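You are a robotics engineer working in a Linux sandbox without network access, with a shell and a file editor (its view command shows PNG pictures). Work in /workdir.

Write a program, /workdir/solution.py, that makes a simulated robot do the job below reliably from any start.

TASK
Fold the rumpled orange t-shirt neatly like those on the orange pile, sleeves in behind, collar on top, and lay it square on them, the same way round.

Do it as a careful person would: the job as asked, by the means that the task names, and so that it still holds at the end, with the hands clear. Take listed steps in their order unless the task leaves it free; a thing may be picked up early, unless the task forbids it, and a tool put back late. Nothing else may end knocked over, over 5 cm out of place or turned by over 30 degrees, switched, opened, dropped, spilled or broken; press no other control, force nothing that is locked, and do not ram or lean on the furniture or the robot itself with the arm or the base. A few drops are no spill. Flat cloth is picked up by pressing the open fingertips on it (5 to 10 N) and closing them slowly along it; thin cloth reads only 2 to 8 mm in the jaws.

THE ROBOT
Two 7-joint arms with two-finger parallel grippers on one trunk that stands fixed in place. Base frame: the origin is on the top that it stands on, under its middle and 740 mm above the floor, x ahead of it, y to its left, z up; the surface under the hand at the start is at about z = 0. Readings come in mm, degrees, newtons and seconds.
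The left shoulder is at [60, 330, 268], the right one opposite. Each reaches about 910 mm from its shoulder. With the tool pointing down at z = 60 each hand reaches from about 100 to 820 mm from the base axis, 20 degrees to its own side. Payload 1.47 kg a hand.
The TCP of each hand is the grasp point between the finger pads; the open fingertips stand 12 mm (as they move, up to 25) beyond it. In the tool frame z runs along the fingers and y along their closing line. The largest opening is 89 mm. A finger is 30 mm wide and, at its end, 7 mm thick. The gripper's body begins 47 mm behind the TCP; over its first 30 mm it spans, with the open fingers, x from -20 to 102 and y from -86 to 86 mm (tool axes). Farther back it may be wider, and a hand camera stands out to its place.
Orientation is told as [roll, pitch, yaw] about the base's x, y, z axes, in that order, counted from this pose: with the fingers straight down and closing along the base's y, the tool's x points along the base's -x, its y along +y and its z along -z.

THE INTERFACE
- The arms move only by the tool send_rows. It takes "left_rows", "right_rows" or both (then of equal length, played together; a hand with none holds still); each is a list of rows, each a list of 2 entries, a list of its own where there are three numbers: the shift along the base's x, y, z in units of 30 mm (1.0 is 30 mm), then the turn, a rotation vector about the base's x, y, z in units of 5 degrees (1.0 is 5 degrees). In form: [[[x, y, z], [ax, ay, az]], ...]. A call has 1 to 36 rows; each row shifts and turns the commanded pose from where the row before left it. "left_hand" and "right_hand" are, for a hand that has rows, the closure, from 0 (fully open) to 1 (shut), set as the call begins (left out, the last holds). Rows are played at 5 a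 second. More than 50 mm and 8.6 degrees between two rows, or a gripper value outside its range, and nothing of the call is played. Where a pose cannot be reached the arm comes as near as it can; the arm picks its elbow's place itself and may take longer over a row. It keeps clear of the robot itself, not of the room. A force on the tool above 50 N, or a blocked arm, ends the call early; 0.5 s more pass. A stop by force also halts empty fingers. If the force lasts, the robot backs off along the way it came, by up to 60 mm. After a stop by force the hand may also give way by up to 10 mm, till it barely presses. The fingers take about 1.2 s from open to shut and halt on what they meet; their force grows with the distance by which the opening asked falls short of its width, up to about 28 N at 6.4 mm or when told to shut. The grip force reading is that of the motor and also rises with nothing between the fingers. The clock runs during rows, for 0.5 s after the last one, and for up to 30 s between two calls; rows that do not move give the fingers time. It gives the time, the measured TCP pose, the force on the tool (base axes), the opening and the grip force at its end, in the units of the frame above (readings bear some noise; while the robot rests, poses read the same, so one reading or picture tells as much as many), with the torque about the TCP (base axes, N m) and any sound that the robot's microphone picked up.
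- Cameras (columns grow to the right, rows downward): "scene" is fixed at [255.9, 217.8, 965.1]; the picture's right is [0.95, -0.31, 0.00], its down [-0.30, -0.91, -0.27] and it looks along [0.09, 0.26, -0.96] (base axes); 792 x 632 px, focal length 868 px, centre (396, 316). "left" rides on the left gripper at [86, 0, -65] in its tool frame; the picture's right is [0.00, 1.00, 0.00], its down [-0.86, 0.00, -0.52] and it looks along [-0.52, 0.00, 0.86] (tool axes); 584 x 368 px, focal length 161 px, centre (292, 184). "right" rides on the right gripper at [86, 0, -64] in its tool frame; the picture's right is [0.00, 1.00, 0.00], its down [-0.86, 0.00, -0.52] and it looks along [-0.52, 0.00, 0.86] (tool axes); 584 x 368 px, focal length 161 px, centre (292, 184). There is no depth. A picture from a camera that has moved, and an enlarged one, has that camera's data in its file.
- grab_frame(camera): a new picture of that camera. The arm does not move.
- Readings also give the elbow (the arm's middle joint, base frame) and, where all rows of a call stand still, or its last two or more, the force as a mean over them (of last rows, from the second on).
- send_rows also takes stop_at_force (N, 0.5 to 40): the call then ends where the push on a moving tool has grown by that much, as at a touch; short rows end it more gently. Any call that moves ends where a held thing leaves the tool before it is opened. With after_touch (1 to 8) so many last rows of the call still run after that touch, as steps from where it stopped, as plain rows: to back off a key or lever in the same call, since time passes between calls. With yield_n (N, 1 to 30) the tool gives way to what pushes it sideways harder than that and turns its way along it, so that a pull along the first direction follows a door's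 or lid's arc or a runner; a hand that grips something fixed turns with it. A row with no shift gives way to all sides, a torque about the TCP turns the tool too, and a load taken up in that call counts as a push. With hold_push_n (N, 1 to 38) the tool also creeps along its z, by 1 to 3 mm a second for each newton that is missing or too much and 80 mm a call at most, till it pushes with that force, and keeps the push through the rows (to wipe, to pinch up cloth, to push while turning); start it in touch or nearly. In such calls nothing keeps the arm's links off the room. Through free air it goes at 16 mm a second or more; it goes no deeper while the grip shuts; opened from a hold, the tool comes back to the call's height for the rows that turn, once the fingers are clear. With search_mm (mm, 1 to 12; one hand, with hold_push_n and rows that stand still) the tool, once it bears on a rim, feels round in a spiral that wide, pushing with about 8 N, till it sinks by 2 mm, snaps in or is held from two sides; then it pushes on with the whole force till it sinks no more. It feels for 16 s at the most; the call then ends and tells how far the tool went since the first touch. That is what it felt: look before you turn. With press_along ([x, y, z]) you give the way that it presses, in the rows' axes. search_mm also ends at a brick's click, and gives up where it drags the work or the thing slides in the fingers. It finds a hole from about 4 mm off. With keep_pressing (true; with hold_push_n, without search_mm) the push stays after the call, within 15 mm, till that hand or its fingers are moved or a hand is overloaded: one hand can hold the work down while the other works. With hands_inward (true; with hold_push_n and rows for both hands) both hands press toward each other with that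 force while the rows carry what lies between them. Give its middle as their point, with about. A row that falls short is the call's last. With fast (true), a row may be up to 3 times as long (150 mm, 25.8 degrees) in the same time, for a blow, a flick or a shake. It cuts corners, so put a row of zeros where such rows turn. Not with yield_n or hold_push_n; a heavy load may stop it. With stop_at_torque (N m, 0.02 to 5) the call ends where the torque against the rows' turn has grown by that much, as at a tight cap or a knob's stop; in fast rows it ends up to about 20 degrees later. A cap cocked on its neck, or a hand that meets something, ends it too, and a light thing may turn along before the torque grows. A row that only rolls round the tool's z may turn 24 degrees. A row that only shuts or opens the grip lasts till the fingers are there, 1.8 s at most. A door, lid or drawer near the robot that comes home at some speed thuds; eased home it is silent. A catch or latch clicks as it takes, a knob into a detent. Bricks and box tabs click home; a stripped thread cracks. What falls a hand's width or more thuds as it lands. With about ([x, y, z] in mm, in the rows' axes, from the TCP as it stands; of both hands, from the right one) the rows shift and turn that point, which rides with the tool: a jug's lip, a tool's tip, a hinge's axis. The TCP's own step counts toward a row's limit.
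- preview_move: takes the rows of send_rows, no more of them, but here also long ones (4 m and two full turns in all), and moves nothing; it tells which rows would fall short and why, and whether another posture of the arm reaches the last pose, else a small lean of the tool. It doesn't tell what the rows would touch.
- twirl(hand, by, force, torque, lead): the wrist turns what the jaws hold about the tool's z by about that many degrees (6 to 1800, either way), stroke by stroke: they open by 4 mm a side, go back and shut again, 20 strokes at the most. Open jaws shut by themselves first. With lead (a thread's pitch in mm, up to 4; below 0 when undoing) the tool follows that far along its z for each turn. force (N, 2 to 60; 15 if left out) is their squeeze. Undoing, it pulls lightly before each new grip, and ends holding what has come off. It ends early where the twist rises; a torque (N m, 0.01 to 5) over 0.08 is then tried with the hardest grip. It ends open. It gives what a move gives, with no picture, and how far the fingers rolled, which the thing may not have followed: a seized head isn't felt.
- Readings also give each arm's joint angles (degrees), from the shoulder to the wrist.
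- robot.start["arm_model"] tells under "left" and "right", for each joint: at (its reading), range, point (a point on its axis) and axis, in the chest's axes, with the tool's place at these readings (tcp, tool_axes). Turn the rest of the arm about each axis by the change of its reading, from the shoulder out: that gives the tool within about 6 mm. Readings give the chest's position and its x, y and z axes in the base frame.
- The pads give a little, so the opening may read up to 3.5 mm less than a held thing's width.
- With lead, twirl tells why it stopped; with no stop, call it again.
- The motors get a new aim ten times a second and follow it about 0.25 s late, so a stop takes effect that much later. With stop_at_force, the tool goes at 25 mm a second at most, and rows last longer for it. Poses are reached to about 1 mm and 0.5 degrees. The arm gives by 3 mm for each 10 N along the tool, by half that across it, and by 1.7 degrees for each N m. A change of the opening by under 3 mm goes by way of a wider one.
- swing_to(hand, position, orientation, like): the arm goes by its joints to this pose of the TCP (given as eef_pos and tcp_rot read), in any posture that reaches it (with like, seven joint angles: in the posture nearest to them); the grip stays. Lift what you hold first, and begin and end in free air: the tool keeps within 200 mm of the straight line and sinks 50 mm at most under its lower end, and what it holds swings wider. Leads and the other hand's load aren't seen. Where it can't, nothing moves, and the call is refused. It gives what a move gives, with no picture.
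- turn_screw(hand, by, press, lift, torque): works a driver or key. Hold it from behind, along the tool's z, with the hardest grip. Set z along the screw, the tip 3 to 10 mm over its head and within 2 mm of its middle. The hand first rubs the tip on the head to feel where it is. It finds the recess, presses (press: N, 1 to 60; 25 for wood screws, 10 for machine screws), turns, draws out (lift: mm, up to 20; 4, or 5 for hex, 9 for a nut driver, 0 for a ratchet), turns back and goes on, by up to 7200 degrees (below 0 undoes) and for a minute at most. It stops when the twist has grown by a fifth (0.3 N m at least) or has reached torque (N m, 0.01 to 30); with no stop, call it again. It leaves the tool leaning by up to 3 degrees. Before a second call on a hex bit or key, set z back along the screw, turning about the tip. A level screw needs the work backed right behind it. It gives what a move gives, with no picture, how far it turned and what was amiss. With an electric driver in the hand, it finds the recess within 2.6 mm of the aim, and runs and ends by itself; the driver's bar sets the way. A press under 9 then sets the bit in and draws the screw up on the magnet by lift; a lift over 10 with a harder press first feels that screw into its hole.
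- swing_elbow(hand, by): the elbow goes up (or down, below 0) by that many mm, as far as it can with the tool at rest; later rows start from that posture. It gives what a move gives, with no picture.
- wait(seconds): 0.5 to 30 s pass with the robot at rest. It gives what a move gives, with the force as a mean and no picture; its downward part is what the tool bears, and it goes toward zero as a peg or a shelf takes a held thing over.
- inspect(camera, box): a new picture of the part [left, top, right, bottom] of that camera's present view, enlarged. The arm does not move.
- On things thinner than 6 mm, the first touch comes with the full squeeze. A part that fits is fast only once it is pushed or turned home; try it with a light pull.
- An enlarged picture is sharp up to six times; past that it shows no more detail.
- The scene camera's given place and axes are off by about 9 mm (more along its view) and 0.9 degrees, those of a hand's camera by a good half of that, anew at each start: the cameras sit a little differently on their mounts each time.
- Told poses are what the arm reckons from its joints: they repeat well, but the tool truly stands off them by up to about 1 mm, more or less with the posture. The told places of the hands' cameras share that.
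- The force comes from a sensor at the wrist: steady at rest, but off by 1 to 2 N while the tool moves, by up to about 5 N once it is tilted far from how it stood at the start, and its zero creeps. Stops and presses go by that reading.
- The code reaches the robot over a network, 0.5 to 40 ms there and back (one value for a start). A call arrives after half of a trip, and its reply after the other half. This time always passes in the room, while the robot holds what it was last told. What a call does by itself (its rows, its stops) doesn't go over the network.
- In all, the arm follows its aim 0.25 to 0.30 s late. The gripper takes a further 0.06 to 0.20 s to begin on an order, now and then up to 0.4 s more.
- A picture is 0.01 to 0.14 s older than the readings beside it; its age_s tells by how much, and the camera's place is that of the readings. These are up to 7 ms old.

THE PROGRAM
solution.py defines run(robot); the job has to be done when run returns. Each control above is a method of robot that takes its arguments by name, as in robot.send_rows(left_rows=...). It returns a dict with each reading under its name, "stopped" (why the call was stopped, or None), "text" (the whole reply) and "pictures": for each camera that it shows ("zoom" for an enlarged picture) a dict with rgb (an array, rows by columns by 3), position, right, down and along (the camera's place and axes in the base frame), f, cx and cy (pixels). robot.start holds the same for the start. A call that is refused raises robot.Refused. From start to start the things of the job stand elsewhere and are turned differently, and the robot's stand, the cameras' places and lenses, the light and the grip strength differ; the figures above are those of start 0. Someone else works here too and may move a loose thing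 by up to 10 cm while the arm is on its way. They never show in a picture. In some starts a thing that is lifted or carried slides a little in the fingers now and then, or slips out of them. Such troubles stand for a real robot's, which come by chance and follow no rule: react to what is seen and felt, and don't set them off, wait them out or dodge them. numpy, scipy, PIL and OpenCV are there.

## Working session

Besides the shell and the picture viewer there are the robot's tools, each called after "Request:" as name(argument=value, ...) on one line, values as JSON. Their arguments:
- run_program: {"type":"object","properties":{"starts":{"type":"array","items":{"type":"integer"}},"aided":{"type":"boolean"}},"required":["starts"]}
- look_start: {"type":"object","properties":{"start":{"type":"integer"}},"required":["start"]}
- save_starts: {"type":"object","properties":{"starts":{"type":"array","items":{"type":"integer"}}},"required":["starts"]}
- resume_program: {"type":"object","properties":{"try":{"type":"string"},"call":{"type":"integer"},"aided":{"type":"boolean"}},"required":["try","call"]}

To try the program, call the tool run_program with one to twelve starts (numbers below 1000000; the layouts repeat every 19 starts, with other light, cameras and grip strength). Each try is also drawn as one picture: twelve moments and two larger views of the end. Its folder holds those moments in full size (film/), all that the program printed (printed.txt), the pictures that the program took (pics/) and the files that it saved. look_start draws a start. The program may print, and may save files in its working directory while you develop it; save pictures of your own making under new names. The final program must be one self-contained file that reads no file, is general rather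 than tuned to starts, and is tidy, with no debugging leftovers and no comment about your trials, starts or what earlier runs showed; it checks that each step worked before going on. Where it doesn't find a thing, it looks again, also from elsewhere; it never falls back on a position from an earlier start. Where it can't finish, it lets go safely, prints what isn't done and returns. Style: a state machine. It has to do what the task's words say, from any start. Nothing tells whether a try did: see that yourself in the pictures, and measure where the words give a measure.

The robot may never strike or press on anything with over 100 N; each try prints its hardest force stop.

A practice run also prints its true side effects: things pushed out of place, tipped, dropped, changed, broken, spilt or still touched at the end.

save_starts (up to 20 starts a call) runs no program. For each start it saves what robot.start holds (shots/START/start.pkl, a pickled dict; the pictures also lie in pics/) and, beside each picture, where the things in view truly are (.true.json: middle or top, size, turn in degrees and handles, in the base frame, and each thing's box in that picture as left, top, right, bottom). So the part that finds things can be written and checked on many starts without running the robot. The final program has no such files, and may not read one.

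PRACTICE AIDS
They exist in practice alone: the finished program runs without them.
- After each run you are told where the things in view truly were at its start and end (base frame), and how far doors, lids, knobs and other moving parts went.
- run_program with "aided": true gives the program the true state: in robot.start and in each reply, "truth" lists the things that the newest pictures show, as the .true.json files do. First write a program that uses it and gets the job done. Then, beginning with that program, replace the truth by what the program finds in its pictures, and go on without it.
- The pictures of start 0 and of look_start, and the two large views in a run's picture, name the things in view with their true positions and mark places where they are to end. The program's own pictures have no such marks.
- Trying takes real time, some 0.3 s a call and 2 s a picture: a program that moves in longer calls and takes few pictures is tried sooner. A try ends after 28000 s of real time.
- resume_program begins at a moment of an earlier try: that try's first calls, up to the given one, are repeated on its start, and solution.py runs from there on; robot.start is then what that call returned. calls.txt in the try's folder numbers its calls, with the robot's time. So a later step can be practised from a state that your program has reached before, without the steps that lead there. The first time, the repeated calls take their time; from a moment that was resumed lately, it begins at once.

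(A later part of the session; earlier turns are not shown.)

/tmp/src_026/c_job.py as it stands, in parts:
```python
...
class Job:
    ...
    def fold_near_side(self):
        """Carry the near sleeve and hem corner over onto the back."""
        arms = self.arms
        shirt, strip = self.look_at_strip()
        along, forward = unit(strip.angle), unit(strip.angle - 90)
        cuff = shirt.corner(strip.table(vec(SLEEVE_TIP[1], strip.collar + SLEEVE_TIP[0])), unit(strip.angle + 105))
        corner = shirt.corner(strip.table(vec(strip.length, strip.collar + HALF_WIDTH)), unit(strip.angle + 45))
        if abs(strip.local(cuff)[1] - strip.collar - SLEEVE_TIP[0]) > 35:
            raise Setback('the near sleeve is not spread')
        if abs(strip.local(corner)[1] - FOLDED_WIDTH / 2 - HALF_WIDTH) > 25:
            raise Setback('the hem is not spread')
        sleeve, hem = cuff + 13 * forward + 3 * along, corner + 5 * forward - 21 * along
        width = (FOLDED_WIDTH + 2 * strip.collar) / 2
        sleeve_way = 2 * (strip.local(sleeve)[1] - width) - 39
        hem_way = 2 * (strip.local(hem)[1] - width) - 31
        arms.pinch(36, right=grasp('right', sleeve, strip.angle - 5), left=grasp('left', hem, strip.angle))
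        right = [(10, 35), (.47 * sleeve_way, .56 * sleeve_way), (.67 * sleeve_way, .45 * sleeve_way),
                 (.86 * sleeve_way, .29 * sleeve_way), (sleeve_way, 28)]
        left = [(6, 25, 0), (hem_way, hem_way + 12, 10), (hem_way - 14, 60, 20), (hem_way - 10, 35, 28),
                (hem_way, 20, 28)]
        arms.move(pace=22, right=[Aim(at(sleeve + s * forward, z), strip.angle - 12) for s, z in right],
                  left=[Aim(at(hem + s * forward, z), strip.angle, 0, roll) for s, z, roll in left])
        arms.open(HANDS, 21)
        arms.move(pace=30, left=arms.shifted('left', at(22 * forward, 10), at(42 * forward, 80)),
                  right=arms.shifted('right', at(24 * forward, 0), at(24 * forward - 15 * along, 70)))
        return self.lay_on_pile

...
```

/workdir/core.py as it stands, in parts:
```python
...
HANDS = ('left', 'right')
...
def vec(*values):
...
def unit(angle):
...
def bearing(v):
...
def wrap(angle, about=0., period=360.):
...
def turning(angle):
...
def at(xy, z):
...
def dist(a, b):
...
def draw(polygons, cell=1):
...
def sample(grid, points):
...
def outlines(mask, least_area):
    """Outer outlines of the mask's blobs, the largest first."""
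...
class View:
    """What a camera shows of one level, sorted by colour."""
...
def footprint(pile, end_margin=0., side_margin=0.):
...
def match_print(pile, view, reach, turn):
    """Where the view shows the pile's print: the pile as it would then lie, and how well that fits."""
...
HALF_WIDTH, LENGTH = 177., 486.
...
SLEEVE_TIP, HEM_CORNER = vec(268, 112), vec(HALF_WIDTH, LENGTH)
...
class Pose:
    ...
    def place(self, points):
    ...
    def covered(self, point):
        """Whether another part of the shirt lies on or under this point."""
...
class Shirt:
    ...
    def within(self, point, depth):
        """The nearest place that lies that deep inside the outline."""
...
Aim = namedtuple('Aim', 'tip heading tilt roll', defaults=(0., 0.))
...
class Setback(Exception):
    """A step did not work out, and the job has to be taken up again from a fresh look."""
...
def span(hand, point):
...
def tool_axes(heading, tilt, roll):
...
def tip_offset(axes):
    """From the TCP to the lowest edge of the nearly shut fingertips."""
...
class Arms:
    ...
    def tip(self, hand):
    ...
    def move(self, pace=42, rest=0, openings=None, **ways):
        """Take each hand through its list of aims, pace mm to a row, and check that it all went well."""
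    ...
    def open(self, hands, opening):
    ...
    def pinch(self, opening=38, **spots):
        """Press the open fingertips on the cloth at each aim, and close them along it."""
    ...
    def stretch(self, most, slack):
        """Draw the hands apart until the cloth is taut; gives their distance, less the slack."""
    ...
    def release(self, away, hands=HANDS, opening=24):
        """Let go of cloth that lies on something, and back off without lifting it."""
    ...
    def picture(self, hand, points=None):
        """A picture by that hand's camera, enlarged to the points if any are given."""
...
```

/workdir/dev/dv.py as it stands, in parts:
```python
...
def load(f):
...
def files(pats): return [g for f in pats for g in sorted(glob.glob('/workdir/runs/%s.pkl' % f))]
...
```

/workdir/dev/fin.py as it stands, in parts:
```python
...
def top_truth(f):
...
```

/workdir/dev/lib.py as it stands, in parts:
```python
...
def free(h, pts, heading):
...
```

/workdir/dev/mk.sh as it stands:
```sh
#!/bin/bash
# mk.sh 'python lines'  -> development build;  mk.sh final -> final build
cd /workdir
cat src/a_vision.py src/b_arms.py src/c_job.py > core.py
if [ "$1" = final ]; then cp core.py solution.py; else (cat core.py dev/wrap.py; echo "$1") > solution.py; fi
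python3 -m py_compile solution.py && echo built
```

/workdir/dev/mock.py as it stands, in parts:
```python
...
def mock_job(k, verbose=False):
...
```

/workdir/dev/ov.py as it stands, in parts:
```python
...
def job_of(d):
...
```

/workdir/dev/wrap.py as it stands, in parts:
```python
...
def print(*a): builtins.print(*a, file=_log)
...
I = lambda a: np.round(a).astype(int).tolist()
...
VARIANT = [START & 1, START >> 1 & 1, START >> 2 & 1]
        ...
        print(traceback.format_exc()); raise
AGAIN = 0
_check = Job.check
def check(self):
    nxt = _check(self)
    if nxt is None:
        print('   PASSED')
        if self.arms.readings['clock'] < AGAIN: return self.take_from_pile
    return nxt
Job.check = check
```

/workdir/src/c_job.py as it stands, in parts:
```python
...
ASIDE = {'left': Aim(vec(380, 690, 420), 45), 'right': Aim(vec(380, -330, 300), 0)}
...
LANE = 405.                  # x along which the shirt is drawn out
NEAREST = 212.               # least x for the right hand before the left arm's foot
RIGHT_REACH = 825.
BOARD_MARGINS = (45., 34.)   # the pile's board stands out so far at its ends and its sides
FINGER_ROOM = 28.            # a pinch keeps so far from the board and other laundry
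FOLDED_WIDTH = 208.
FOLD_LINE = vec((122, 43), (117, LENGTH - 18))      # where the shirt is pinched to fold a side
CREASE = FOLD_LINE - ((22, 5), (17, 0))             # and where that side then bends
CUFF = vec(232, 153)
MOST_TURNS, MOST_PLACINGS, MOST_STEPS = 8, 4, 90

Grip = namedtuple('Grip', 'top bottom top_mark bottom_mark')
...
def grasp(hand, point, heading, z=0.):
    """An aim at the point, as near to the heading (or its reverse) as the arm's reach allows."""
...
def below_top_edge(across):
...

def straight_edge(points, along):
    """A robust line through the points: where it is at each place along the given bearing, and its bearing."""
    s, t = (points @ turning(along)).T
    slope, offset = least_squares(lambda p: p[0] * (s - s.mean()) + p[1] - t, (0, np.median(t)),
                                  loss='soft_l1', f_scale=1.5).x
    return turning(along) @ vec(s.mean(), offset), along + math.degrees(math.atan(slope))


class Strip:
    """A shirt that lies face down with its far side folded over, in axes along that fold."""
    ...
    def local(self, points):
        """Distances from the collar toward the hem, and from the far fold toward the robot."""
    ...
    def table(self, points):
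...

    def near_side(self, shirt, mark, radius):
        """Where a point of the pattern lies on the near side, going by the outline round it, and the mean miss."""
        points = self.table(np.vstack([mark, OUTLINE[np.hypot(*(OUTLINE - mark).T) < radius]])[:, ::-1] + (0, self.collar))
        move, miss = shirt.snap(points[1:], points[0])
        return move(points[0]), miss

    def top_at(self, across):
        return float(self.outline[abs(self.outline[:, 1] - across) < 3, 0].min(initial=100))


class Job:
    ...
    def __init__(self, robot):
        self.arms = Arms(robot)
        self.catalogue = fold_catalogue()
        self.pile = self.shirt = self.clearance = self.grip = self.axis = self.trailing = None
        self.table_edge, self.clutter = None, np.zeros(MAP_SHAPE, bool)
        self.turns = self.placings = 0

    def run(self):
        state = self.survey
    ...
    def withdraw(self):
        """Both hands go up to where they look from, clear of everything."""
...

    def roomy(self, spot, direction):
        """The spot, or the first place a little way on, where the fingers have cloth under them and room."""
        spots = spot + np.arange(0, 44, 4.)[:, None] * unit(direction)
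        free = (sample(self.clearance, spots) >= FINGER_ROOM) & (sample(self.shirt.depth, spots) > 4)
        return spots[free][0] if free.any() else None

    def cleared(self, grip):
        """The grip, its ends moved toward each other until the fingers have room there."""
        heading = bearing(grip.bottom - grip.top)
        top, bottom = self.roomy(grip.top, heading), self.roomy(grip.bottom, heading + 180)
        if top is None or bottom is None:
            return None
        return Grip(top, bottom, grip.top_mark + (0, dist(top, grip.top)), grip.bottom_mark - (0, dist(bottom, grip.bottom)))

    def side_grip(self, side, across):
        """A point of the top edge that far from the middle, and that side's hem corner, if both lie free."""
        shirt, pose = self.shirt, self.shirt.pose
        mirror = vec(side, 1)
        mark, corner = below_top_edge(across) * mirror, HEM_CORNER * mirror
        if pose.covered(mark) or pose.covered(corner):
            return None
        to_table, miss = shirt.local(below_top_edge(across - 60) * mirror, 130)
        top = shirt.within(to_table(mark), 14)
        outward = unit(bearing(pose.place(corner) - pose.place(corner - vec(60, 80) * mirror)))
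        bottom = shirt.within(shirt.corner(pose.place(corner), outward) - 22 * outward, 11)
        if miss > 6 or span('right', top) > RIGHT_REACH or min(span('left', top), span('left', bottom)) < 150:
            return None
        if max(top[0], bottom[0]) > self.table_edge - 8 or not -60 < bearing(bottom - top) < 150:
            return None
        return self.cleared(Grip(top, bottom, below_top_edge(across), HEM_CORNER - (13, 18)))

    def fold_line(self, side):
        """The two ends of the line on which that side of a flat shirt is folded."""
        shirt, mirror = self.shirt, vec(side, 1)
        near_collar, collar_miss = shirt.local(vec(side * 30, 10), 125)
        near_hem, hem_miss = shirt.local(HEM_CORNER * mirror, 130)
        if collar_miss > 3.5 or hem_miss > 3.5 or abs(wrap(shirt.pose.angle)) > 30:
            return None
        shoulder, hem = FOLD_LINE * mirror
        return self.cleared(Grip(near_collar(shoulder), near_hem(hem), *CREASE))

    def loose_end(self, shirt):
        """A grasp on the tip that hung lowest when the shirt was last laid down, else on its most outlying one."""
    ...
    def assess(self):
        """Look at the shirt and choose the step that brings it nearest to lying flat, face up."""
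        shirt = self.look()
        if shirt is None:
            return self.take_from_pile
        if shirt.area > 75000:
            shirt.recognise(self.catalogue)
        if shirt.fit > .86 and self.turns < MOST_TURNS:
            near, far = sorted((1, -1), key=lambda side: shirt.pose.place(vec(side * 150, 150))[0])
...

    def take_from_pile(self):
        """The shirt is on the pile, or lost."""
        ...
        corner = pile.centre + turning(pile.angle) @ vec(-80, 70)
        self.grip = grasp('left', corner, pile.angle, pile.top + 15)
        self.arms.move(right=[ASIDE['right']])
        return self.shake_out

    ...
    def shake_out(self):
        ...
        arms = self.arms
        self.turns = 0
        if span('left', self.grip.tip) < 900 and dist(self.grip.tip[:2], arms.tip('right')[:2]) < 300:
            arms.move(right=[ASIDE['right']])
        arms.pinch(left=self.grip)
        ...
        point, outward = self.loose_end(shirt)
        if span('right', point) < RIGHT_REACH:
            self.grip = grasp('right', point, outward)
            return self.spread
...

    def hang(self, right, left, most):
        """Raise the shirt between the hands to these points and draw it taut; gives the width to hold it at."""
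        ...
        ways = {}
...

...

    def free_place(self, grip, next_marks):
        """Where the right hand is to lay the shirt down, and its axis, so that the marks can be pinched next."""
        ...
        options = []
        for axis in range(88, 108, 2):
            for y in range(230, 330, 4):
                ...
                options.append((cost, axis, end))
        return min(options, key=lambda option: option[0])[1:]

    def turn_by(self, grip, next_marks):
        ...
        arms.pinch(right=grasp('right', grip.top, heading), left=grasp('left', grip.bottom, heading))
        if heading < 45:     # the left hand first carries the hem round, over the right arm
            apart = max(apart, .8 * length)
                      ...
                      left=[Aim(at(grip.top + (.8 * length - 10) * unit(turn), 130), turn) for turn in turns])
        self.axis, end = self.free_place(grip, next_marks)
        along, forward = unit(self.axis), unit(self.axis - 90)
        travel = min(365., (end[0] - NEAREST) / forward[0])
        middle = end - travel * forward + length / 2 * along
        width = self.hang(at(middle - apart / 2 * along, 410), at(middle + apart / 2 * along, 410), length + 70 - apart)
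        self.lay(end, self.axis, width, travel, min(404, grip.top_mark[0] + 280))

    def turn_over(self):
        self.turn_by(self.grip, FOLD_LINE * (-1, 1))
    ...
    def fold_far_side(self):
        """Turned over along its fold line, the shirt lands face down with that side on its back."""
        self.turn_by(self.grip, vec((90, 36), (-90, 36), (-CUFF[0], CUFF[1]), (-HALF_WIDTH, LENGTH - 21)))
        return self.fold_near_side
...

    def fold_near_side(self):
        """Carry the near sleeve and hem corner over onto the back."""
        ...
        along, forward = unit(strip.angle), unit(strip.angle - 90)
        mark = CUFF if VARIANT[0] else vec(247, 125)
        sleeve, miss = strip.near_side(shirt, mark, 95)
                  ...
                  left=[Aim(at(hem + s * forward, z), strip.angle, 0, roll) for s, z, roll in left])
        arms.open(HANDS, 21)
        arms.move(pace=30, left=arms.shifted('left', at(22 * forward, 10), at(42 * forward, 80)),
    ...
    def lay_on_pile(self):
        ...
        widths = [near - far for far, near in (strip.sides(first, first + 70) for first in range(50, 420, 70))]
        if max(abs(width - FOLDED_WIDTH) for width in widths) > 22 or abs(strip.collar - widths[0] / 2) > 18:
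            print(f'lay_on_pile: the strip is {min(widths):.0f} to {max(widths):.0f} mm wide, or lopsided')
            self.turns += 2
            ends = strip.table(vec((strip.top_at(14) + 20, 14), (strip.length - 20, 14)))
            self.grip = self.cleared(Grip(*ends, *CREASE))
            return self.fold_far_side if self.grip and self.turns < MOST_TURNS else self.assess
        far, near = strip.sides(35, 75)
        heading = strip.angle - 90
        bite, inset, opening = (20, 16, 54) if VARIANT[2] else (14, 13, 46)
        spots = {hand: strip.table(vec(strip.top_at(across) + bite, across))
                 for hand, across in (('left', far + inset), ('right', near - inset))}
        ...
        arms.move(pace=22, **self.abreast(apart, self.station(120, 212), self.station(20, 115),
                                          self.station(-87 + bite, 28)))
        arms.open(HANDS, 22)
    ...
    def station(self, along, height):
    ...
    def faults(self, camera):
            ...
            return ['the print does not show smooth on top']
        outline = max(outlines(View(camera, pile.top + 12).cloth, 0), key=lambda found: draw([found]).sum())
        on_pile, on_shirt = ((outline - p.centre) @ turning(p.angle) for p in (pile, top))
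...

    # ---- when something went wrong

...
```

```bash
cd /workdir; cp -r src /tmp/src_027; python - <<'E'
p='src/c_job.py'; s=open(p).read()
def rep(a,b,n=1):
    global s
    assert s.count(a)>=1,a
    if n==1: assert s.count(a)==1,a
    s=s.replace(a,b)
def between(a,b,new):
    global s
    i=s.index(a); j=s.index(b,i); s=s[:i]+new+s[j:]
rep("NEAREST = 212.               # least x for the right hand before the left arm's foot\n",
    "NEAREST = 192.               # least x for the right fingertips before the left arm's foot\nHANGING_ROLL = 22.           # the fingers point toward the robot while the shirt hangs there\n")
rep("FINGER_ROOM = 28. ","FINGER_ROOM = 24. ")
rep("CUFF = vec(232, 153)\nMOST_TURNS, MOST_PLACINGS, MOST_STEPS = 8, 4, 90",
    "SLEEVE_LANDING = vec(116, 110)                      # where the near cuff is put, in the axes of the strip\nMOST_TURNS, MOST_PLACINGS, MOST_STEPS = 4, 7, 220")
between("    def near_side(self","    def top_at","")
rep("self.turns = self.placings = 0\n","self.turns = self.placings = 0\n        self.on_pile = False\n")
between("    def side_grip(self","    def fold_line(self",'''    def hem_corner(self, side):
        """A place just inside that side's hem corner and the bearing out of the corner, if it lies free."""
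        shirt, pose = self.shirt, self.shirt.pose
        corner = HEM_CORNER * (side, 1)
        if pose.covered(corner):
            return None
        outward = bearing(pose.place(corner) - pose.place(corner - vec(side * 60, 80)))
        point = shirt.within(shirt.corner(pose.place(corner), unit(outward)) - 22 * unit(outward), 11)
        return (point, outward) if point[0] < self.table_edge - 6 and span('left', point) > 150 else None

    def side_grip(self, side, across):
        """A point of the top edge that far from the middle, and that side's hem corner, if both lie free."""
        shirt, corner = self.shirt, self.hem_corner(side)
        mark = below_top_edge(across) * (side, 1)
        if corner is None or shirt.pose.covered(mark):
            return None
        to_table, miss = shirt.local(below_top_edge(across - 60) * (side, 1), 130)
        top = shirt.within(to_table(mark), 14)
        if miss > 6 or span('right', top) > RIGHT_REACH or span('left', top) < 150:
            return None
        if top[0] > self.table_edge - 6 or not 35 < bearing(corner[0] - top) < 150:
            return None
        return self.cleared(Grip(top, corner[0], below_top_edge(across), HEM_CORNER - (13, 18)))

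''')
rep('''        shoulder, hem = FOLD_LINE * mirror
        return self.cleared(Grip(near_collar(shoulder), near_hem(hem), *CREASE))
''','''        shoulder, hem = near_collar(FOLD_LINE[0] * mirror), near_hem(FOLD_LINE[1] * mirror)
        return self.cleared(Grip(shoulder, hem, *CREASE)) if dist(shoulder, hem) > dist(*FOLD_LINE) - 28 else None
''')
between("        if shirt.fit > .86 and self.turns","    def take_from_pile",'''        self.grip = None
        if shirt.fit > .86:
            sides = sorted((1, -1), key=lambda side: shirt.pose.place(vec(side * 150, 150))[0])
            self.turns += 1
            if len(shirt.ink) > 1000 and shirt.fit > .92 and shirt.area > 132000 and self.turns <= MOST_TURNS + 2:
                self.grip = self.fold_line(sides[0])
                if self.grip:
                    return self.fold_far_side
            if self.turns <= MOST_TURNS:
                grips = (self.side_grip(side, across) for across in (142, 175, 210, 245) for side in sides)
                self.grip = next(filter(None, grips), None)
                if self.grip:
                    return self.turn_over
            corners = [corner for corner in map(self.hem_corner, sides)
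                       if corner and sample(self.clearance, corner[0]) >= FINGER_ROOM]
            if corners:
                self.grip = grasp('left', *max(corners, key=lambda corner: dist(corner[0], shirt.centre)))
        self.grip = self.grip or grasp('left', *self.loose_end(shirt))
        return self.shake_out

''')
rep('''pile.angle, pile.top + 15)
''','''pile.angle, pile.top + 15)
        self.on_pile = True
''')
rep('''        self.turns = 0
        if span('left', self.grip.tip) < 900 and dist(self.grip.tip[:2], arms.tip('right')[:2]) < 300:
''','''        by_shoulder, self.on_pile, self.turns = self.on_pile, False, 0
        if dist(self.grip.tip[:2], arms.tip('right')[:2]) < 300:
''')
rep("if span('right', point) < RIGHT_REACH:\n","if span('right', point) < RIGHT_REACH and not by_shoulder:\n")
between("    def hang(self","    def free_place",'''    def hang(self, middle, axis, apart, most):
        """Raise the shirt between the hands and draw it taut; gives the width to hold it at."""
        arms = self.arms
        ways = {}
        for hand, side in (('left', 1), ('right', -1)):
            aim, goal = arms.aim(hand), middle + at(side * apart / 2 * unit(axis), 0)
            ways[hand] = [Aim(at(aim.tip + .25 * (goal - aim.tip), max(aim.tip[2], 140)), (aim.heading + 80) / 2),
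                          Aim(goal, 80, 0, HANGING_ROLL)]
        arms.move(pace=38, **ways)
        return arms.stretch(most - apart, 11)

    def lay(self, end, axis, width, hanging):
        """Lower the hanging shirt away from the robot, so that its lowest tip trails and the rest does not slide."""
        along, forward = unit(axis), unit(axis - 90)
        travel = (end[0] - NEAREST) / forward[0]
        steps = [(travel, hanging, HANGING_ROLL), (min(travel, 366), 355, HANGING_ROLL), (40, 45, 0), (0, 12, 0)]
        right = [Aim(at(end - back * forward, z), 75, 0, roll) for back, z, roll in steps]
        self.arms.move(pace=34, right=right,
                       left=[Aim(aim.tip + at(width * along, 0), axis - 10, 0, aim.roll) for aim in right])
        self.arms.release(forward)
        self.trailing = -forward

    def spread(self):
        """Stretch the shirt between its two ends and lay it down."""
        arms = self.arms
        arms.pinch(right=self.grip)
        apart = dist(arms.tip('left'), arms.tip('right')) - 10
        axis, far = 95, self.table_edge - 22
        end = vec(far, max(130, max(y - .6 * (far - x) + 50 for x, y in footprint(self.pile))))
        width = self.hang(at(hanging_place(end, axis) + 250 * unit(axis), 430), axis, apart, 620)
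        self.lay(end, axis, width, 390)
        return self.assess

''')
between("        for axis in range(88, 108, 2):","        return min(options",'''        weights = np.where(next_marks[:, 1] > LENGTH / 2, .15, 1)
        for axis in range(84, 101, 2):
            for y in range(230, 312, 4):
                end = vec(self.table_edge - 14 + min(0, axis - 88) * 7.5, y)
                lying, pinched = (sample(self.clearance, end + points @ turning(axis - 90).T)
                                  for points in (outline, marks))
                cost = (weights @ np.maximum(0, FINGER_ROOM + 14 - pinched) ** 2 + .05 * max(0, 10 - lying.min()) ** 2
                        + (axis - 92) ** 2 + y / 10)
                options.append((cost, axis, end))
''')
between("        if heading < 45: ","    def turn_over",'''        self.axis, end = self.free_place(grip, next_marks)
        hanging = min(415, grip.top_mark[0] + 285)
        middle = hanging_place(end, self.axis) + length / 2 * unit(self.axis)
        width = self.hang(at(middle, hanging + 40), self.axis, apart, length + 70)
        self.lay(end, self.axis, width, hanging)

''')
rep("(-CUFF[0], CUFF[1]), ","(-250, 118), ")
rep("def straight_edge(",'''def hanging_place(end, axis):
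    """Where the right hand starts from to lay the shirt down square to the axis and finish at the end."""
    forward = unit(axis - 90)
    return end - forward * (end[0] - NEAREST) / forward[0]


def straight_edge(''')
between("        mark = CUFF if VARIANT","        arms.open(HANDS, 21)",'''        cuff = shirt.corner(strip.table(vec(SLEEVE_TIP[1], strip.collar + SLEEVE_TIP[0])), unit(strip.angle + 105))
        corner = shirt.corner(strip.table(vec(strip.length, strip.collar + HALF_WIDTH)), unit(strip.angle + 45))
        if dist(strip.local(cuff), (SLEEVE_TIP[1] + 10, strip.collar + SLEEVE_TIP[0] - 10)) > 42:
            return self.hang_again(strip, 'the near sleeve is not spread')
        hem = self.roomy(shirt.within(corner + 5 * forward - 21 * along, 6), strip.angle - 176)
        if hem is None or abs(strip.local(corner)[1] - FOLDED_WIDTH / 2 - HALF_WIDTH) > 27:
            raise Setback('the hem does not lie spread and free')
        sleeve = shirt.within(cuff + 13 * forward + 3 * along, 7)
        step = strip.table(SLEEVE_LANDING) - sleeve
        way = np.linalg.norm(step)
        right = [(.04, 35), (.47, .56 * way), (.67, .45 * way), (.86, .29 * way), (1, 28)]
        way = 1.4 * (strip.local(hem)[1] - FOLDED_WIDTH) + 30
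        left = [(4, 25, 0), (way - 25, way - 10, 10), (way - 12, way - 25, 30), (way - 10, 48, 44), (way - 3, 26, 44)]
        arms.pinch(36, right=grasp('right', sleeve, strip.angle - 5), left=grasp('left', hem, strip.angle))
        arms.move(pace=22, right=[Aim(at(sleeve + share * step, z), strip.angle - 12) for share, z in right],
                  left=[Aim(at(hem + s * forward, z), strip.angle, 0, roll) for s, z, roll in left])
''')
rep("    def fold_near_side(self):",'''    def hang_again(self, strip, reason):
        """Undo a poor second fold: the strip is to hang from its far fold once more."""
        self.turns += 1
        self.grip = self.cleared(Grip(*strip.table(vec((strip.top_at(12) + 17, 12), (strip.length - 20, 12))), *CREASE))
        if self.grip is None or self.turns > MOST_TURNS + 2:
            raise Setback(reason)
        print(f'Folding again: {reason}.')
        return self.fold_far_side

    def fold_near_side(self):''')
between("        if max(abs(width - FOLDED_WIDTH)","        spots = {hand: strip.table",'''        if max(abs(width - FOLDED_WIDTH) for width in widths) > 22 or abs(strip.collar - widths[0] / 2) > 18:
            return self.hang_again(strip, 'the strip is too wide, too narrow or lopsided')
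        far, near = strip.sides(35, 75)
        if max(strip.top_at(far + 14), strip.top_at(near - 14)) > 36:
            return self.hang_again(strip, 'a shoulder is not folded square')
        heading = strip.angle - 90
        bite, inset, opening = (20, 16, 54) if VARIANT[0] else (14, 13, 46)
''')
rep("self.station(-87 + bite, 28)","self.station(-91 + bite, 28)")
open(p,'w').write(s)
E
cd dev; ./mk.sh "" ; cat > tp.py <<'E'
from ov import *
for f in files(sys.argv[1:]):
    d=load(f); j,v=job_of(d)
    try:
        st=Strip(j.shirt,d['axis']); far,near=st.sides(35,75)
        print(d['name'],'tops',round(st.top_at(far+14)),round(st.top_at(near-14)),round(st.top_at(near-30)),'collar',round(st.collar),'w',round(near-far))
    except Exception as e: pass
E
python tp.py 026_start1/114* 026_start5/115* 026_start6/094* 026_start8/112* 027_start10/119* 027_start10/242* 027_start15/145* 027_start6/139* 027_start15/236* 027_start4/191* 027_start5/181* 027_start9/176* 027_start6/241* 027_start6/119*
```

```text
built
026_start1/114_lay_on_pile_left tops 25 26 13 collar 101 w 191
026_start5/115_lay_on_pile_left tops 22 24 16 collar 107 w 208
026_start6/094_lay_on_pile_left tops 23 23 16 collar 108 w 214
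026_start8/112_lay_on_pile_left tops 24 31 22 collar 113 w 200
027_start10/119_lay_on_pile_left tops 20 17 2 collar 116 w 204
027_start10/242_lay_on_pile_left tops 21 32 24 collar 117 w 208
027_start15/145_lay_on_pile_left tops 22 25 20 collar 114 w 210
027_start6/139_lay_on_pile_left tops 17 26 19 collar 98 w 216
027_start15/236_lay_on_pile_left tops 24 37 25 collar 115 w 203
027_start4/191_lay_on_pile_left tops 17 37 26 collar 115 w 202
027_start5/181_lay_on_pile_left tops 15 31 17 collar 112 w 206
027_start9/176_lay_on_pile_left tops 23 32 24 collar 101 w 205
027_start6/241_lay_on_pile_left tops 16 32 25 collar 124 w 223
027_start6/119_lay_on_pile_left tops 21 33 24 collar 127 w 205
```

```bash
cd /workdir; sed -i 's/strip.top_at(near - 14)) > 36/strip.top_at(near - 14)) > 30/' src/c_job.py; cd dev; ./mk.sh ""; cat > chk.py <<'E'
from fin import *
for f in files(sys.argv[1:]):
    d=load(f); pile=d['pile']; cam=d['cam']; T=top_truth(f)
    top, score = match_print(pile, View(cam, pile.top + 22), 60, 15)
    outline = max(outlines(View(cam, pile.top + 10).cloth, 0), key=lambda found: draw([found]).sum())
    s,u=((outline - pile.centre) @ turning(pile.angle)).T
    out=[]
    for a,b,lim in ((-s,u,75),(s,u,75),(-u,s,85),(u,s,85)):
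        e=a[(a>0)&(abs(b)<lim)]
        out.append('%d/%d/%d'%(np.percentile(e,10),np.median(e),a.max()))
    t=[t for t in d['truth'] if t['name']=='orange t-shirt'][0]
    B=(np.array(t['corners'])[:,:2]-pile.centre)@turning(pile.angle)
    print(d['name'][:16],'L%d W%d'%(pile.length,pile.width),'collar/fold/-u/+u',*out,'| true',I([-B[:,0].min(),B[:,0].max(),-B[:,1].min(),B[:,1].max()]),'print %.2f'%score,I((top.centre - pile.centre) @ turning(pile.angle)),round(top.angle-pile.angle,1),'cam',I(np.r_[(cam.position[:2]-pile.centre)@turning(pile.angle),cam.position[2]]))
E
python chk.py '026*/*check_right' '027*/*check_right'
```

```text
built
026_start1/131_c L220 W196 collar/fold/-u/+u 127/129/147 105/107/110 122/125/137 115/118/122 | true [164, 97, 143, 120] print 0.94 [1, 12] 3.0 cam [-1, 17, 429]
026_start5/132_c L218 W194 collar/fold/-u/+u 122/130/145 103/107/110 93/94/101 108/109/115 | true [146, 98, 87, 109] print 0.96 [1, 7] 3.0 cam [-8, 18, 427]
026_start6/113_c L217 W193 collar/fold/-u/+u 119/122/140 102/106/108 117/118/121 96/101/103 | true [152, 93, 128, 91] print 0.96 [0, -15] 1.5 cam [-14, 13, 428]
027_start10/139_ L221 W197 collar/fold/-u/+u 108/109/114 123/124/126 107/113/118 112/115/126 | true [104, 119, 112, 122] print 0.95 [-12, -1] 4.5 cam [-6, 23, 428]
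027_start10/258_ L221 W197 collar/fold/-u/+u 107/109/114 128/131/132 111/122/129 126/140/149 | true [92, 125, 118, 161] print 0.88 [-11, 21] 1.5 cam [-6, 24, 428]
027_start15/166_ L221 W197 collar/fold/-u/+u 110/112/124 125/126/129 102/104/109 115/118/120 | true [110, 116, 104, 113] print 0.91 [-20, 14] 1.5 cam [-18, 11, 428]
027_start15/256_ L221 W197 collar/fold/-u/+u 105/108/111 132/134/135 121/123/135 110/116/121 | true [109, 120, 138, 118] print 0.89 [-5, 18] 3.0 cam [-19, 10, 427]
027_start4/209_c L225 W201 collar/fold/-u/+u 115/118/130 127/133/134 125/130/133 115/118/120 | true [111, 127, 125, 116] print 0.91 [-17, 24] 1.5 cam [-2, 12, 434]
027_start5/200_c L218 W194 collar/fold/-u/+u 106/109/118 128/130/132 110/125/136 112/118/120 | true [108, 121, 111, 116] print 0.96 [-14, 26] 7.5 cam [-8, 17, 427]
027_start6/160_c L217 W193 collar/fold/-u/+u 107/109/122 119/121/124 117/122/130 101/103/107 | true [104, 118, 126, 104] print 0.92 [-9, 7] -1.5 cam [-15, 14, 428]
027_start9/200_c L221 W196 collar/fold/-u/+u 115/126/141 110/114/120 100/120/131 113/124/148 | true [130, 114, 148, 149] print 0.90 [4, 32] 13.5 cam [-15, 14, 421]
```

```bash
cd /workdir; python - <<'E'
p='src/c_job.py'; s=open(p).read()
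i=s.index('        outline = max(outlines(View(camera, pile.top + 12)'); j=s.index('    # ---- when something went wrong')
s=s[:i]+'''        outline = max(outlines(View(camera, pile.top + 20).cloth, 0), key=lambda found: draw([found]).sum())
        along, across = ((outline - pile.centre) @ turning(pile.angle)).T
        sides = [side * across[(side * across > 0) & (abs(along) < 85)] for side in (-1, 1)]
        body = [np.percentile(side, 20) for side in sides]
        reach = [-across.min(), across.max()]
        shift = (top.centre - pile.centre) @ turning(pile.angle) - (0, (body[1] - body[0]) / 2)
        print('   score %.2f shift' % score, np.round(shift), 'turn %.1f' % (top.angle - pile.angle), 'body', np.round(body), 'reach', np.round(reach), 'ends', np.round([-along.min(), along.max()]))
        return [fault for fault, found in (
            ('it lies off the pile', max(reach) > 124 or abs(along).max() > 136 or not -28 < shift[0] < 6),
            ('it is too wide', sum(reach) > 235),
            ('it lies askew', abs(top.angle - pile.angle) > 7 or abs(shift[1]) > 18),
            ('something sticks out', max(np.subtract(reach, body)) > 13)) if found]

'''+s[j:]
open(p,'w').write(s)
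p='dev/wrap.py'; s=open(p).read()
s=s.replace('''    nxt = _check(self)
''','''    nxt = _check(self)
    if SIDE_VIEW:
        a, pile = self.arms, self.pile
        self.arms.robot.state = 'side'
        a.move(pace=48, right=[ASIDE['right']])
        h = pile.angle - 80
        axes = tool_axes(h, 75, 0); cam = at(pile.centre - 330 * unit(h), pile.top + 130)
        goal = Aim(cam - axes @ vec(86, 0, -65) + tip_offset(axes), h, 75)
        try:
            a.move(pace=48, left=[Aim(at(goal.tip, 330), -40, 20), goal._replace(tilt=SIDE_VIEW)])
            a.picture('left', [at(c, z) for c in footprint(pile, 30, 20) for z in (0, 120)])
            a.move(pace=48, left=[Aim(at(goal.tip, 330), -40, 20)])
        except Setback as e: print('side view', e)
        self.withdraw()
''').replace("AGAIN = 0\n","AGAIN = 0\nSIDE_VIEW = 0\n")
open(p,'w').write(s)
E
cd dev; ./mk.sh ""; python m4.py 026_start1/092* 026_start5/095* 026_start6/074* 026_start12/102* 026_start12/091* 026_start7/084* 027_start14/186* 027_start16/129* 027_start16/162*left 027_start11/099* 027_start9/156* 027_start4/171*left 026_start6/085*left 027_start6/108*left 027_start4/182*left 026_start5/115*left 2>&1 | cut -c1-260
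```

```text
built
      lay [586, 230] 92 [434, 385]
026_start1/092_assess_left fold_far_side -> fold_near_side {'lex': -19, 'lreach': 87, 'lj7': 124, 'lj6': 69, 'rex': 40, 'rreach': 41, 'rj7': 92, 'rj6': 84, 'gap': 118, 'post': 113} [[359, 195], [301, 620]] [100, 38]
      lay [591, 294] 88 [392, 385]
026_start5/095_assess_left fold_far_side -> fold_near_side {'lex': 13, 'lreach': 48, 'lj7': 118, 'lj6': 73, 'rex': 102, 'rreach': 40, 'rj7': 94, 'rj6': 99, 'gap': 58, 'post': 90} [[335, 233], [250, 610]] [100, 66]
      lay [587, 230] 92 [420, 385]
026_start6/074_assess_left fold_far_side -> fold_near_side {'lex': -16, 'lreach': 93, 'lj7': 124, 'lj6': 69, 'rex': -13, 'rreach': 38, 'rj7': 91, 'rj6': 81, 'gap': 113, 'post': 63} [[260, 197], [310, 609]] [100, 38]
      lay [583, 298] 88 [395, 385]
026_start12/102_assess_left fold_far_side -> fold_near_side {'lex': 8, 'lreach': 51, 'lj7': 124, 'lj6': 72, 'rex': 108, 'rreach': 39, 'rj7': 94, 'rj6': 102, 'gap': 63, 'post': 83} [[338, 267], [269, 661]] [100, 70]
      lay [583, 310] 88 [403, 415]
026_start12/091_assess_left turn_over -> assess {'lex': -3, 'lreach': 42, 'lj7': 125, 'lj6': 67, 'rex': 108, 'rreach': 38, 'rj7': 95, 'rj6': 102, 'gap': 52, 'post': 81} [[347, 265], [222, 642]] [142, 69]
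      lay [586, 230] 92 [406, 415]
026_start7/084_assess_left turn_over -> assess {'lex': 9, 'lreach': 86, 'lj7': 124, 'lj6': 63, 'rex': 0, 'rreach': 41, 'rj7': 89, 'rj6': 83, 'gap': 53, 'post': 71} [[271, 401], [517, 718]] [142, 53]
      lay [585, 262] 90 [391, 415]
027_start14/186_assess_left turn_over -> assess {'lex': 23, 'lreach': 81, 'lj7': 130, 'lj6': 64, 'rex': 81, 'rreach': 39, 'rj7': 94, 'rj6': 94, 'gap': 65, 'post': 60} [[273, 337], [497, 652]] [142, 53]
      lay [589, 290] 88 [408, 415]
027_start16/129_assess_left turn_over -> assess {'lex': 33, 'lreach': 42, 'lj7': 135, 'lj6': 66, 'rex': 80, 'rreach': 37, 'rj7': 94, 'rj6': 102, 'gap': 60, 'post': 57} [[293, 318], [517, 654]] [142, 53]
      lay [589, 290] 88 [409, 415]
027_start16/162_assess_left turn_over -> assess {'lex': -9, 'lreach': 42, 'lj7': 132, 'lj6': 66, 'rex': 82, 'rreach': 39, 'rj7': 94, 'rj6': 102, 'gap': 61, 'post': 87} [[349, 258], [306, 660]] [142, 53]
027_start11/099_assess_left shake_out -> spread {'rex': -49, 'rreach': 181, 'rj7': 96, 'rj6': 97, 'gap': 283, 'post': 159, 'lex': 15, 'lreach': 43, 'lj7': 132, 'lj6': 59} [[563, 86]] False
      lay [587, 230] 92 [422, 385]
027_start9/156_assess_left fold_far_side -> fold_near_side {'lex': -3, 'lreach': 92, 'lj7': 119, 'lj6': 71, 'rex': 88, 'rreach': 41, 'rj7': 93, 'rj6': 83, 'gap': 101, 'post': 106} [[404, 242], [265, 637]] [100, 38]
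      lay [584, 282] 88 [414, 385]
027_start4/171_assess_left fold_far_side -> fold_near_side {'lex': -1, 'lreach': 48, 'lj7': 127, 'lj6': 72, 'rex': 77, 'rreach': 41, 'rj7': 94, 'rj6': 101, 'gap': 65, 'post': 93} [[365, 255], [280, 656]] [100, 38]
026_start6/085_fold_near_side_left fold_near_side -> lay_on_pile {'lex': -18, 'lreach': 43, 'lj7': 27, 'lj6': 77, 'rex': -15, 'rreach': 42, 'rj7': 45, 'rj6': 96, 'gap': 99, 'post': 57} [[245, 286], [272, 649]] None
027_start6/108_fold_near_side_left fold_near_side -> lay_on_pile {'lex': -21, 'lreach': 41, 'lj7': 27, 'lj6': 77, 'rex': -15, 'rreach': 41, 'rj7': 45, 'rj6': 96, 'gap': 88, 'post': 51} [[241, 323], [268, 641]] None
027_start4/182_fold_near_side_left fold_near_side -> lay_on_pile {'lex': -15, 'lreach': 42, 'lj7': 42, 'lj6': 72, 'rex': 69, 'rreach': 18, 'rj7': 46, 'rj6': 95, 'gap': 110, 'post': 56} [[264, 356], [213, 659]] None
026_start5/115_lay_on_pile_left lay_on_pile -> check {'lex': -52, 'lreach': 43, 'lj7': 23, 'lj6': 52, 'rex': 7, 'rreach': 41, 'rj7': 40, 'rj6': 74, 'gap': 16, 'post': 122, 'swings': -1} [[588, 291], [418, 248]] None
```

View /workdir/pics/b.jpg

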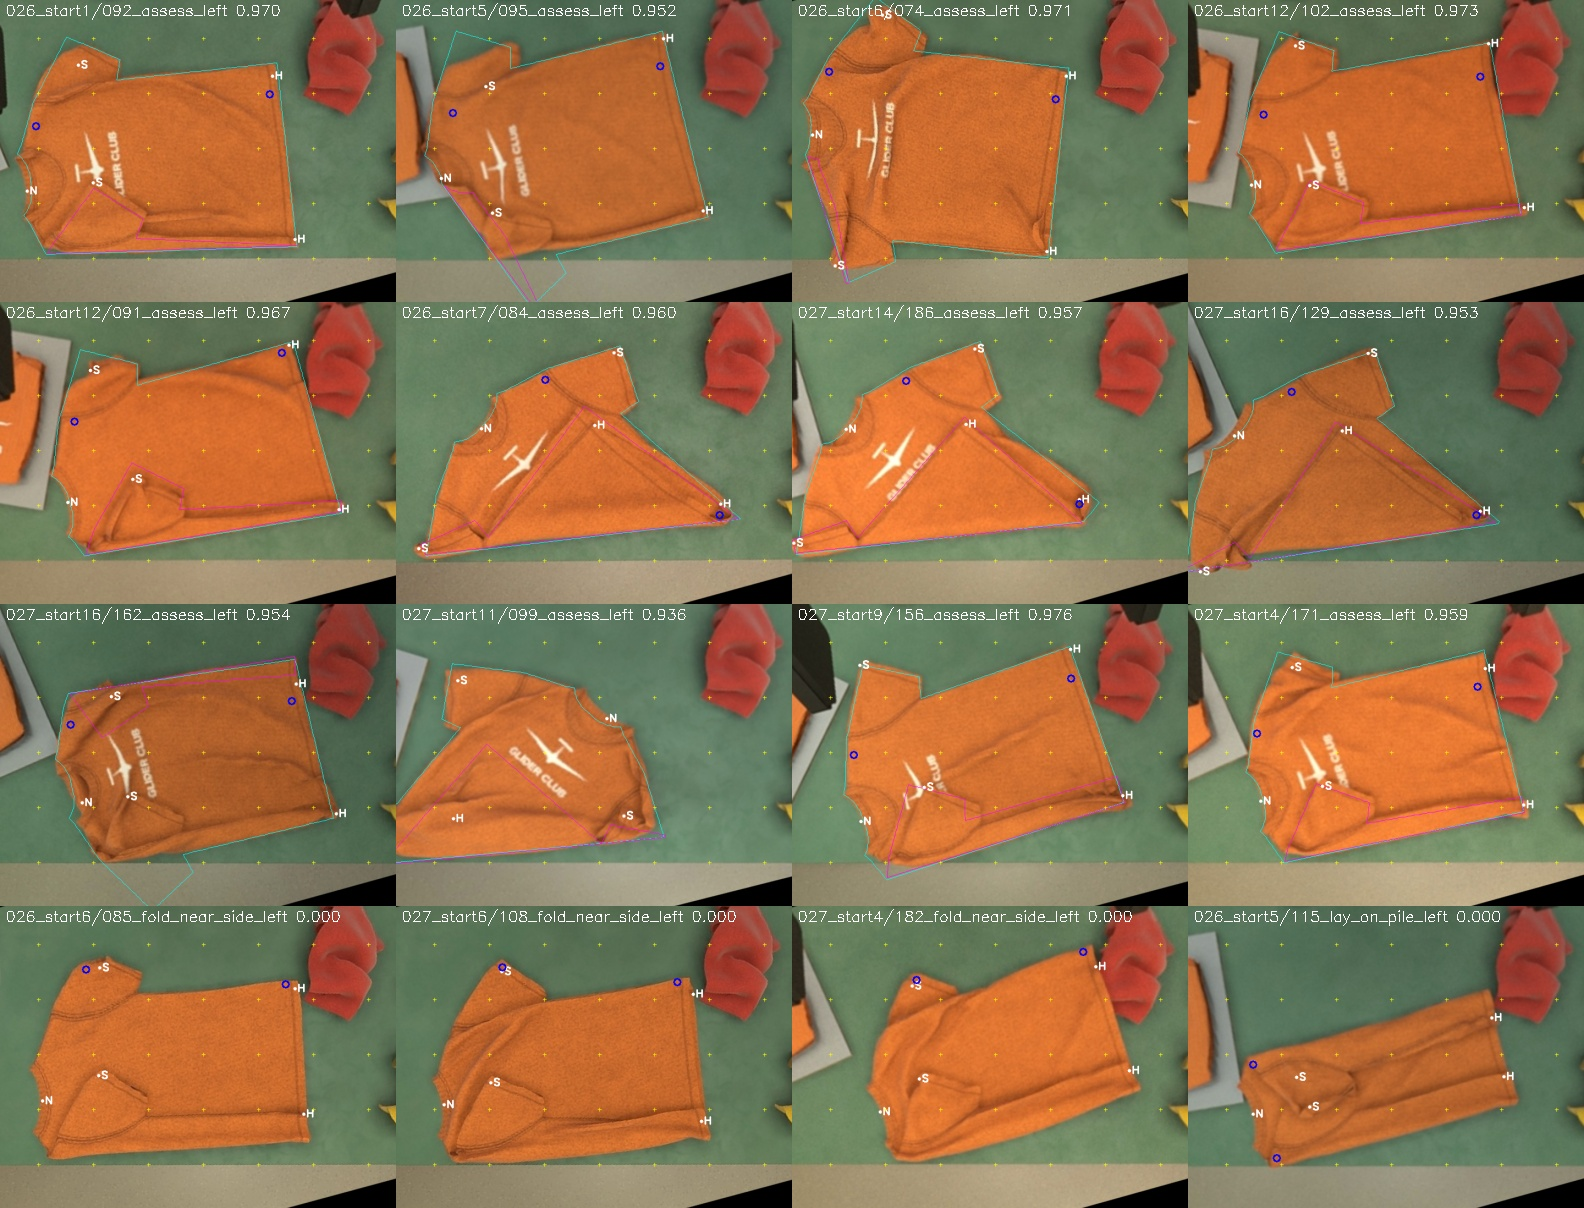

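```bash
cd /workdir/dev; cat > fp.py <<'E'
from ov import *
for k in (12,9,17,16,5,4,2,14,0,6):
    d=load(sorted(glob.glob('/workdir/runs/02[67]_start%d/*assess_left.pkl'%k))[0]); j,v=job_of(d); out=''
    for name,g,marks in (('TO',Grip(0,0,below_top_edge(142),HEM_CORNER-(13,18)),FOLD_LINE*(-1,1)),('F1',Grip(0,0,*CREASE),vec((90, 36), (-90, 36), (-250,118), (-HALF_WIDTH, LENGTH - 21)))):
        axis,end=j.free_place(g,marks); to_line = turning(bearing(g.bottom_mark - g.top_mark) - 90)
        if name=='TO': marks=np.vstack([marks,(-142,53),(-164,468)])
        P=end+((marks-g.top_mark)@to_line*(.92,1)-(0,6))@turning(axis-90).T
        out+=' | %s %d %s clear %s hem %s'%(name,axis,I(end),I(sample(j.clearance,P)),I(P[-1]))
    print(k,out)
E
python fp.py
```

```text
12  | TO 88 [583, 298] clear [36, 18, 43, -20] hem [296, 701] | F1 88 [583, 270] clear [78, 38, 100, 22] hem [343, 700]
9  | TO 88 [587, 262] clear [36, 31, 36, 11] hem [300, 665] | F1 92 [587, 230] clear [121, 43, 64, 36] hem [318, 642]
17  | TO 88 [584, 278] clear [38, 28, 46, -4] hem [297, 681] | F1 88 [584, 262] clear [73, 40, 128, 28] hem [344, 692]
16  | TO 88 [589, 290] clear [38, 32, 53, -6] hem [302, 693] | F1 88 [589, 290] clear [168, 37, 163, 26] hem [349, 720]
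5  | TO 88 [591, 274] clear [42, 34, 54, 4] hem [304, 677] | F1 88 [591, 266] clear [97, 41, 152, 32] hem [351, 696]
4  | TO 88 [584, 278] clear [39, 25, 54, -2] hem [297, 681] | F1 88 [584, 282] clear [162, 37, 145, 17] hem [344, 712]
2  | TO 88 [584, 270] clear [50, 32, 64, 4] hem [297, 673] | F1 88 [584, 262] clear [160, 38, 149, 29] hem [344, 692]
14  | TO 90 [585, 262] clear [52, 32, 65, 26] hem [284, 655] | F1 88 [585, 250] clear [111, 49, 149, 35] hem [345, 680]
0  | TO 90 [584, 258] clear [39, 31, 42, 31] hem [283, 651] | F1 92 [584, 230] clear [107, 44, 82, 38] hem [315, 642]
6  | TO 92 [587, 230] clear [97, 67, 92, 72] hem [272, 612] | F1 92 [587, 230] clear [251, 162, 152, 42] hem [318, 642]
```

```bash
cd /workdir; python - <<'E'
p='src/c_job.py'; s=open(p).read()
def rep(a,b):
    global s
    assert s.count(a)==1,a
    s=s.replace(a,b)
rep("def roomy(self, spot, direction):","def roomy(self, spot, direction, most):")
rep("np.arange(0, 44, 4.)","np.arange(0, most + 1, 4.)")
rep("self.roomy(grip.top, heading), self.roomy(grip.bottom, heading + 180)","self.roomy(grip.top, heading, 24), self.roomy(grip.bottom, heading + 180, 68)")
rep("strip.angle - 176)","strip.angle - 176, 68)")
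open(p,'w').write(s)
p='dev/wrap.py'; s=open(p).read()
i=s.index("        a.move(pace=48, right=[ASIDE['right']])\n        h = "); j=s.index("        except Setback as e: print('side view'")
s=s[:i]+'''        try:
            a.move(pace=48, left=[Aim(at(pile.centre + (60, 340), 250), 0, 25), Aim(at(pile.centre + (60, 340), 80), 0, 25, -25)])
            a.picture('left', [at(c, z) for c in footprint(pile, 30, 20) for z in (0, 120)])
            a.move(pace=48, left=[Aim(at(pile.centre + (60, 340), 250), 0, 25)])
'''+s[j:]
open(p,'w').write(s)
E
cd dev; ./mk.sh "AGAIN = 380; SIDE_VIEW = 1; STOP_AT = lambda name, job: job.arms.readings['clock'] > 520 and name in ('turn_over','shake_out','take_from_pile')"; python - <<'E'
from mock import *
for k in (6,12,3,16):
    m,job=mock_job(k); a=job.arms; pile=job.pile; job.withdraw(); m.worst={}
    a.move(pace=48, left=[Aim(at(pile.centre + (60, 340), 250), 0, 25), Aim(at(pile.centre + (60, 340), 80), 0, 25, -25)])
    print(k,m.worst,a.aim('left'))
E
python m4.py 026_start12/091*left 027_start11/099*left 027_start3/121*left 026_start5/115*left| cut -c1-200
```

```text
built
6 {'lex': -58, 'lreach': 107, 'lj7': 139, 'lj6': 89, 'gap': 262, 'post': 216} Aim(tip=array([370., 269.,  80.]), heading=np.float64(-2.4868995751603507e-14), tilt=np.float64(14.00000000000002), roll=np.float64(-24.999999999999996))
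12 {'lex': -40, 'lreach': 112, 'lj7': 102, 'lj6': 91, 'gap': 227, 'post': 170} Aim(tip=array([401., 445.,  80.]), heading=np.float64(4.618527782440651e-14), tilt=np.float64(24.999999999999957), roll=np.float64(-24.99999999999997))
3 {'lex': -52, 'lreach': 109, 'lj7': 112, 'lj6': 89, 'gap': 257, 'post': 151} Aim(tip=array([418., 288.,  80.]), heading=np.float64(2.220446049250313e-14), tilt=np.float64(24.999999999999996), roll=np.float64(-24.99999999999997))
16 {'lex': -64, 'lreach': 114, 'lj7': 106, 'lj6': 91, 'gap': 255, 'post': 189, 'swings': -1} Aim(tip=array([374., 408.,  80.]), heading=np.float64(3.552713678800501e-14), tilt=np.float64(25.000000000000004), roll=np.float64(-24.999999999999996))
      lay [583, 310] 88 [403, 415]
026_start12/091_assess_left turn_over -> assess {'lex': -3, 'lreach': 42, 'lj7': 125, 'lj6': 67, 'rex': 108, 'rreach': 38, 'rj7': 95, 'rj6': 102, 'gap': 52, 'post': 81} [[347, 265], [222, 642]] [142, 
027_start11/099_assess_left shake_out -> spread {'rex': -49, 'rreach': 181, 'rj7': 96, 'rj6': 97, 'gap': 283, 'post': 159, 'lex': 15, 'lreach': 43, 'lj7': 132, 'lj6': 59} [[563, 86]] False
      lay [589, 238] 92 [379, 415]
027_start3/121_assess_left turn_over -> assess {'lex': 29, 'lreach': 88, 'lj7': 108, 'lj6': 65, 'rex': 49, 'rreach': 41, 'rj7': 94, 'rj6': 85, 'gap': 90, 'post': 101} [[572, 265], [555, 638]] [142, 53
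026_start5/115_lay_on_pile_left lay_on_pile -> check {'lex': -52, 'lreach': 43, 'lj7': 23, 'lj6': 52, 'rex': 7, 'rreach': 41, 'rj7': 40, 'rj6': 74, 'gap': 16, 'post': 122, 'swings': -1} [[588, 291], [
```

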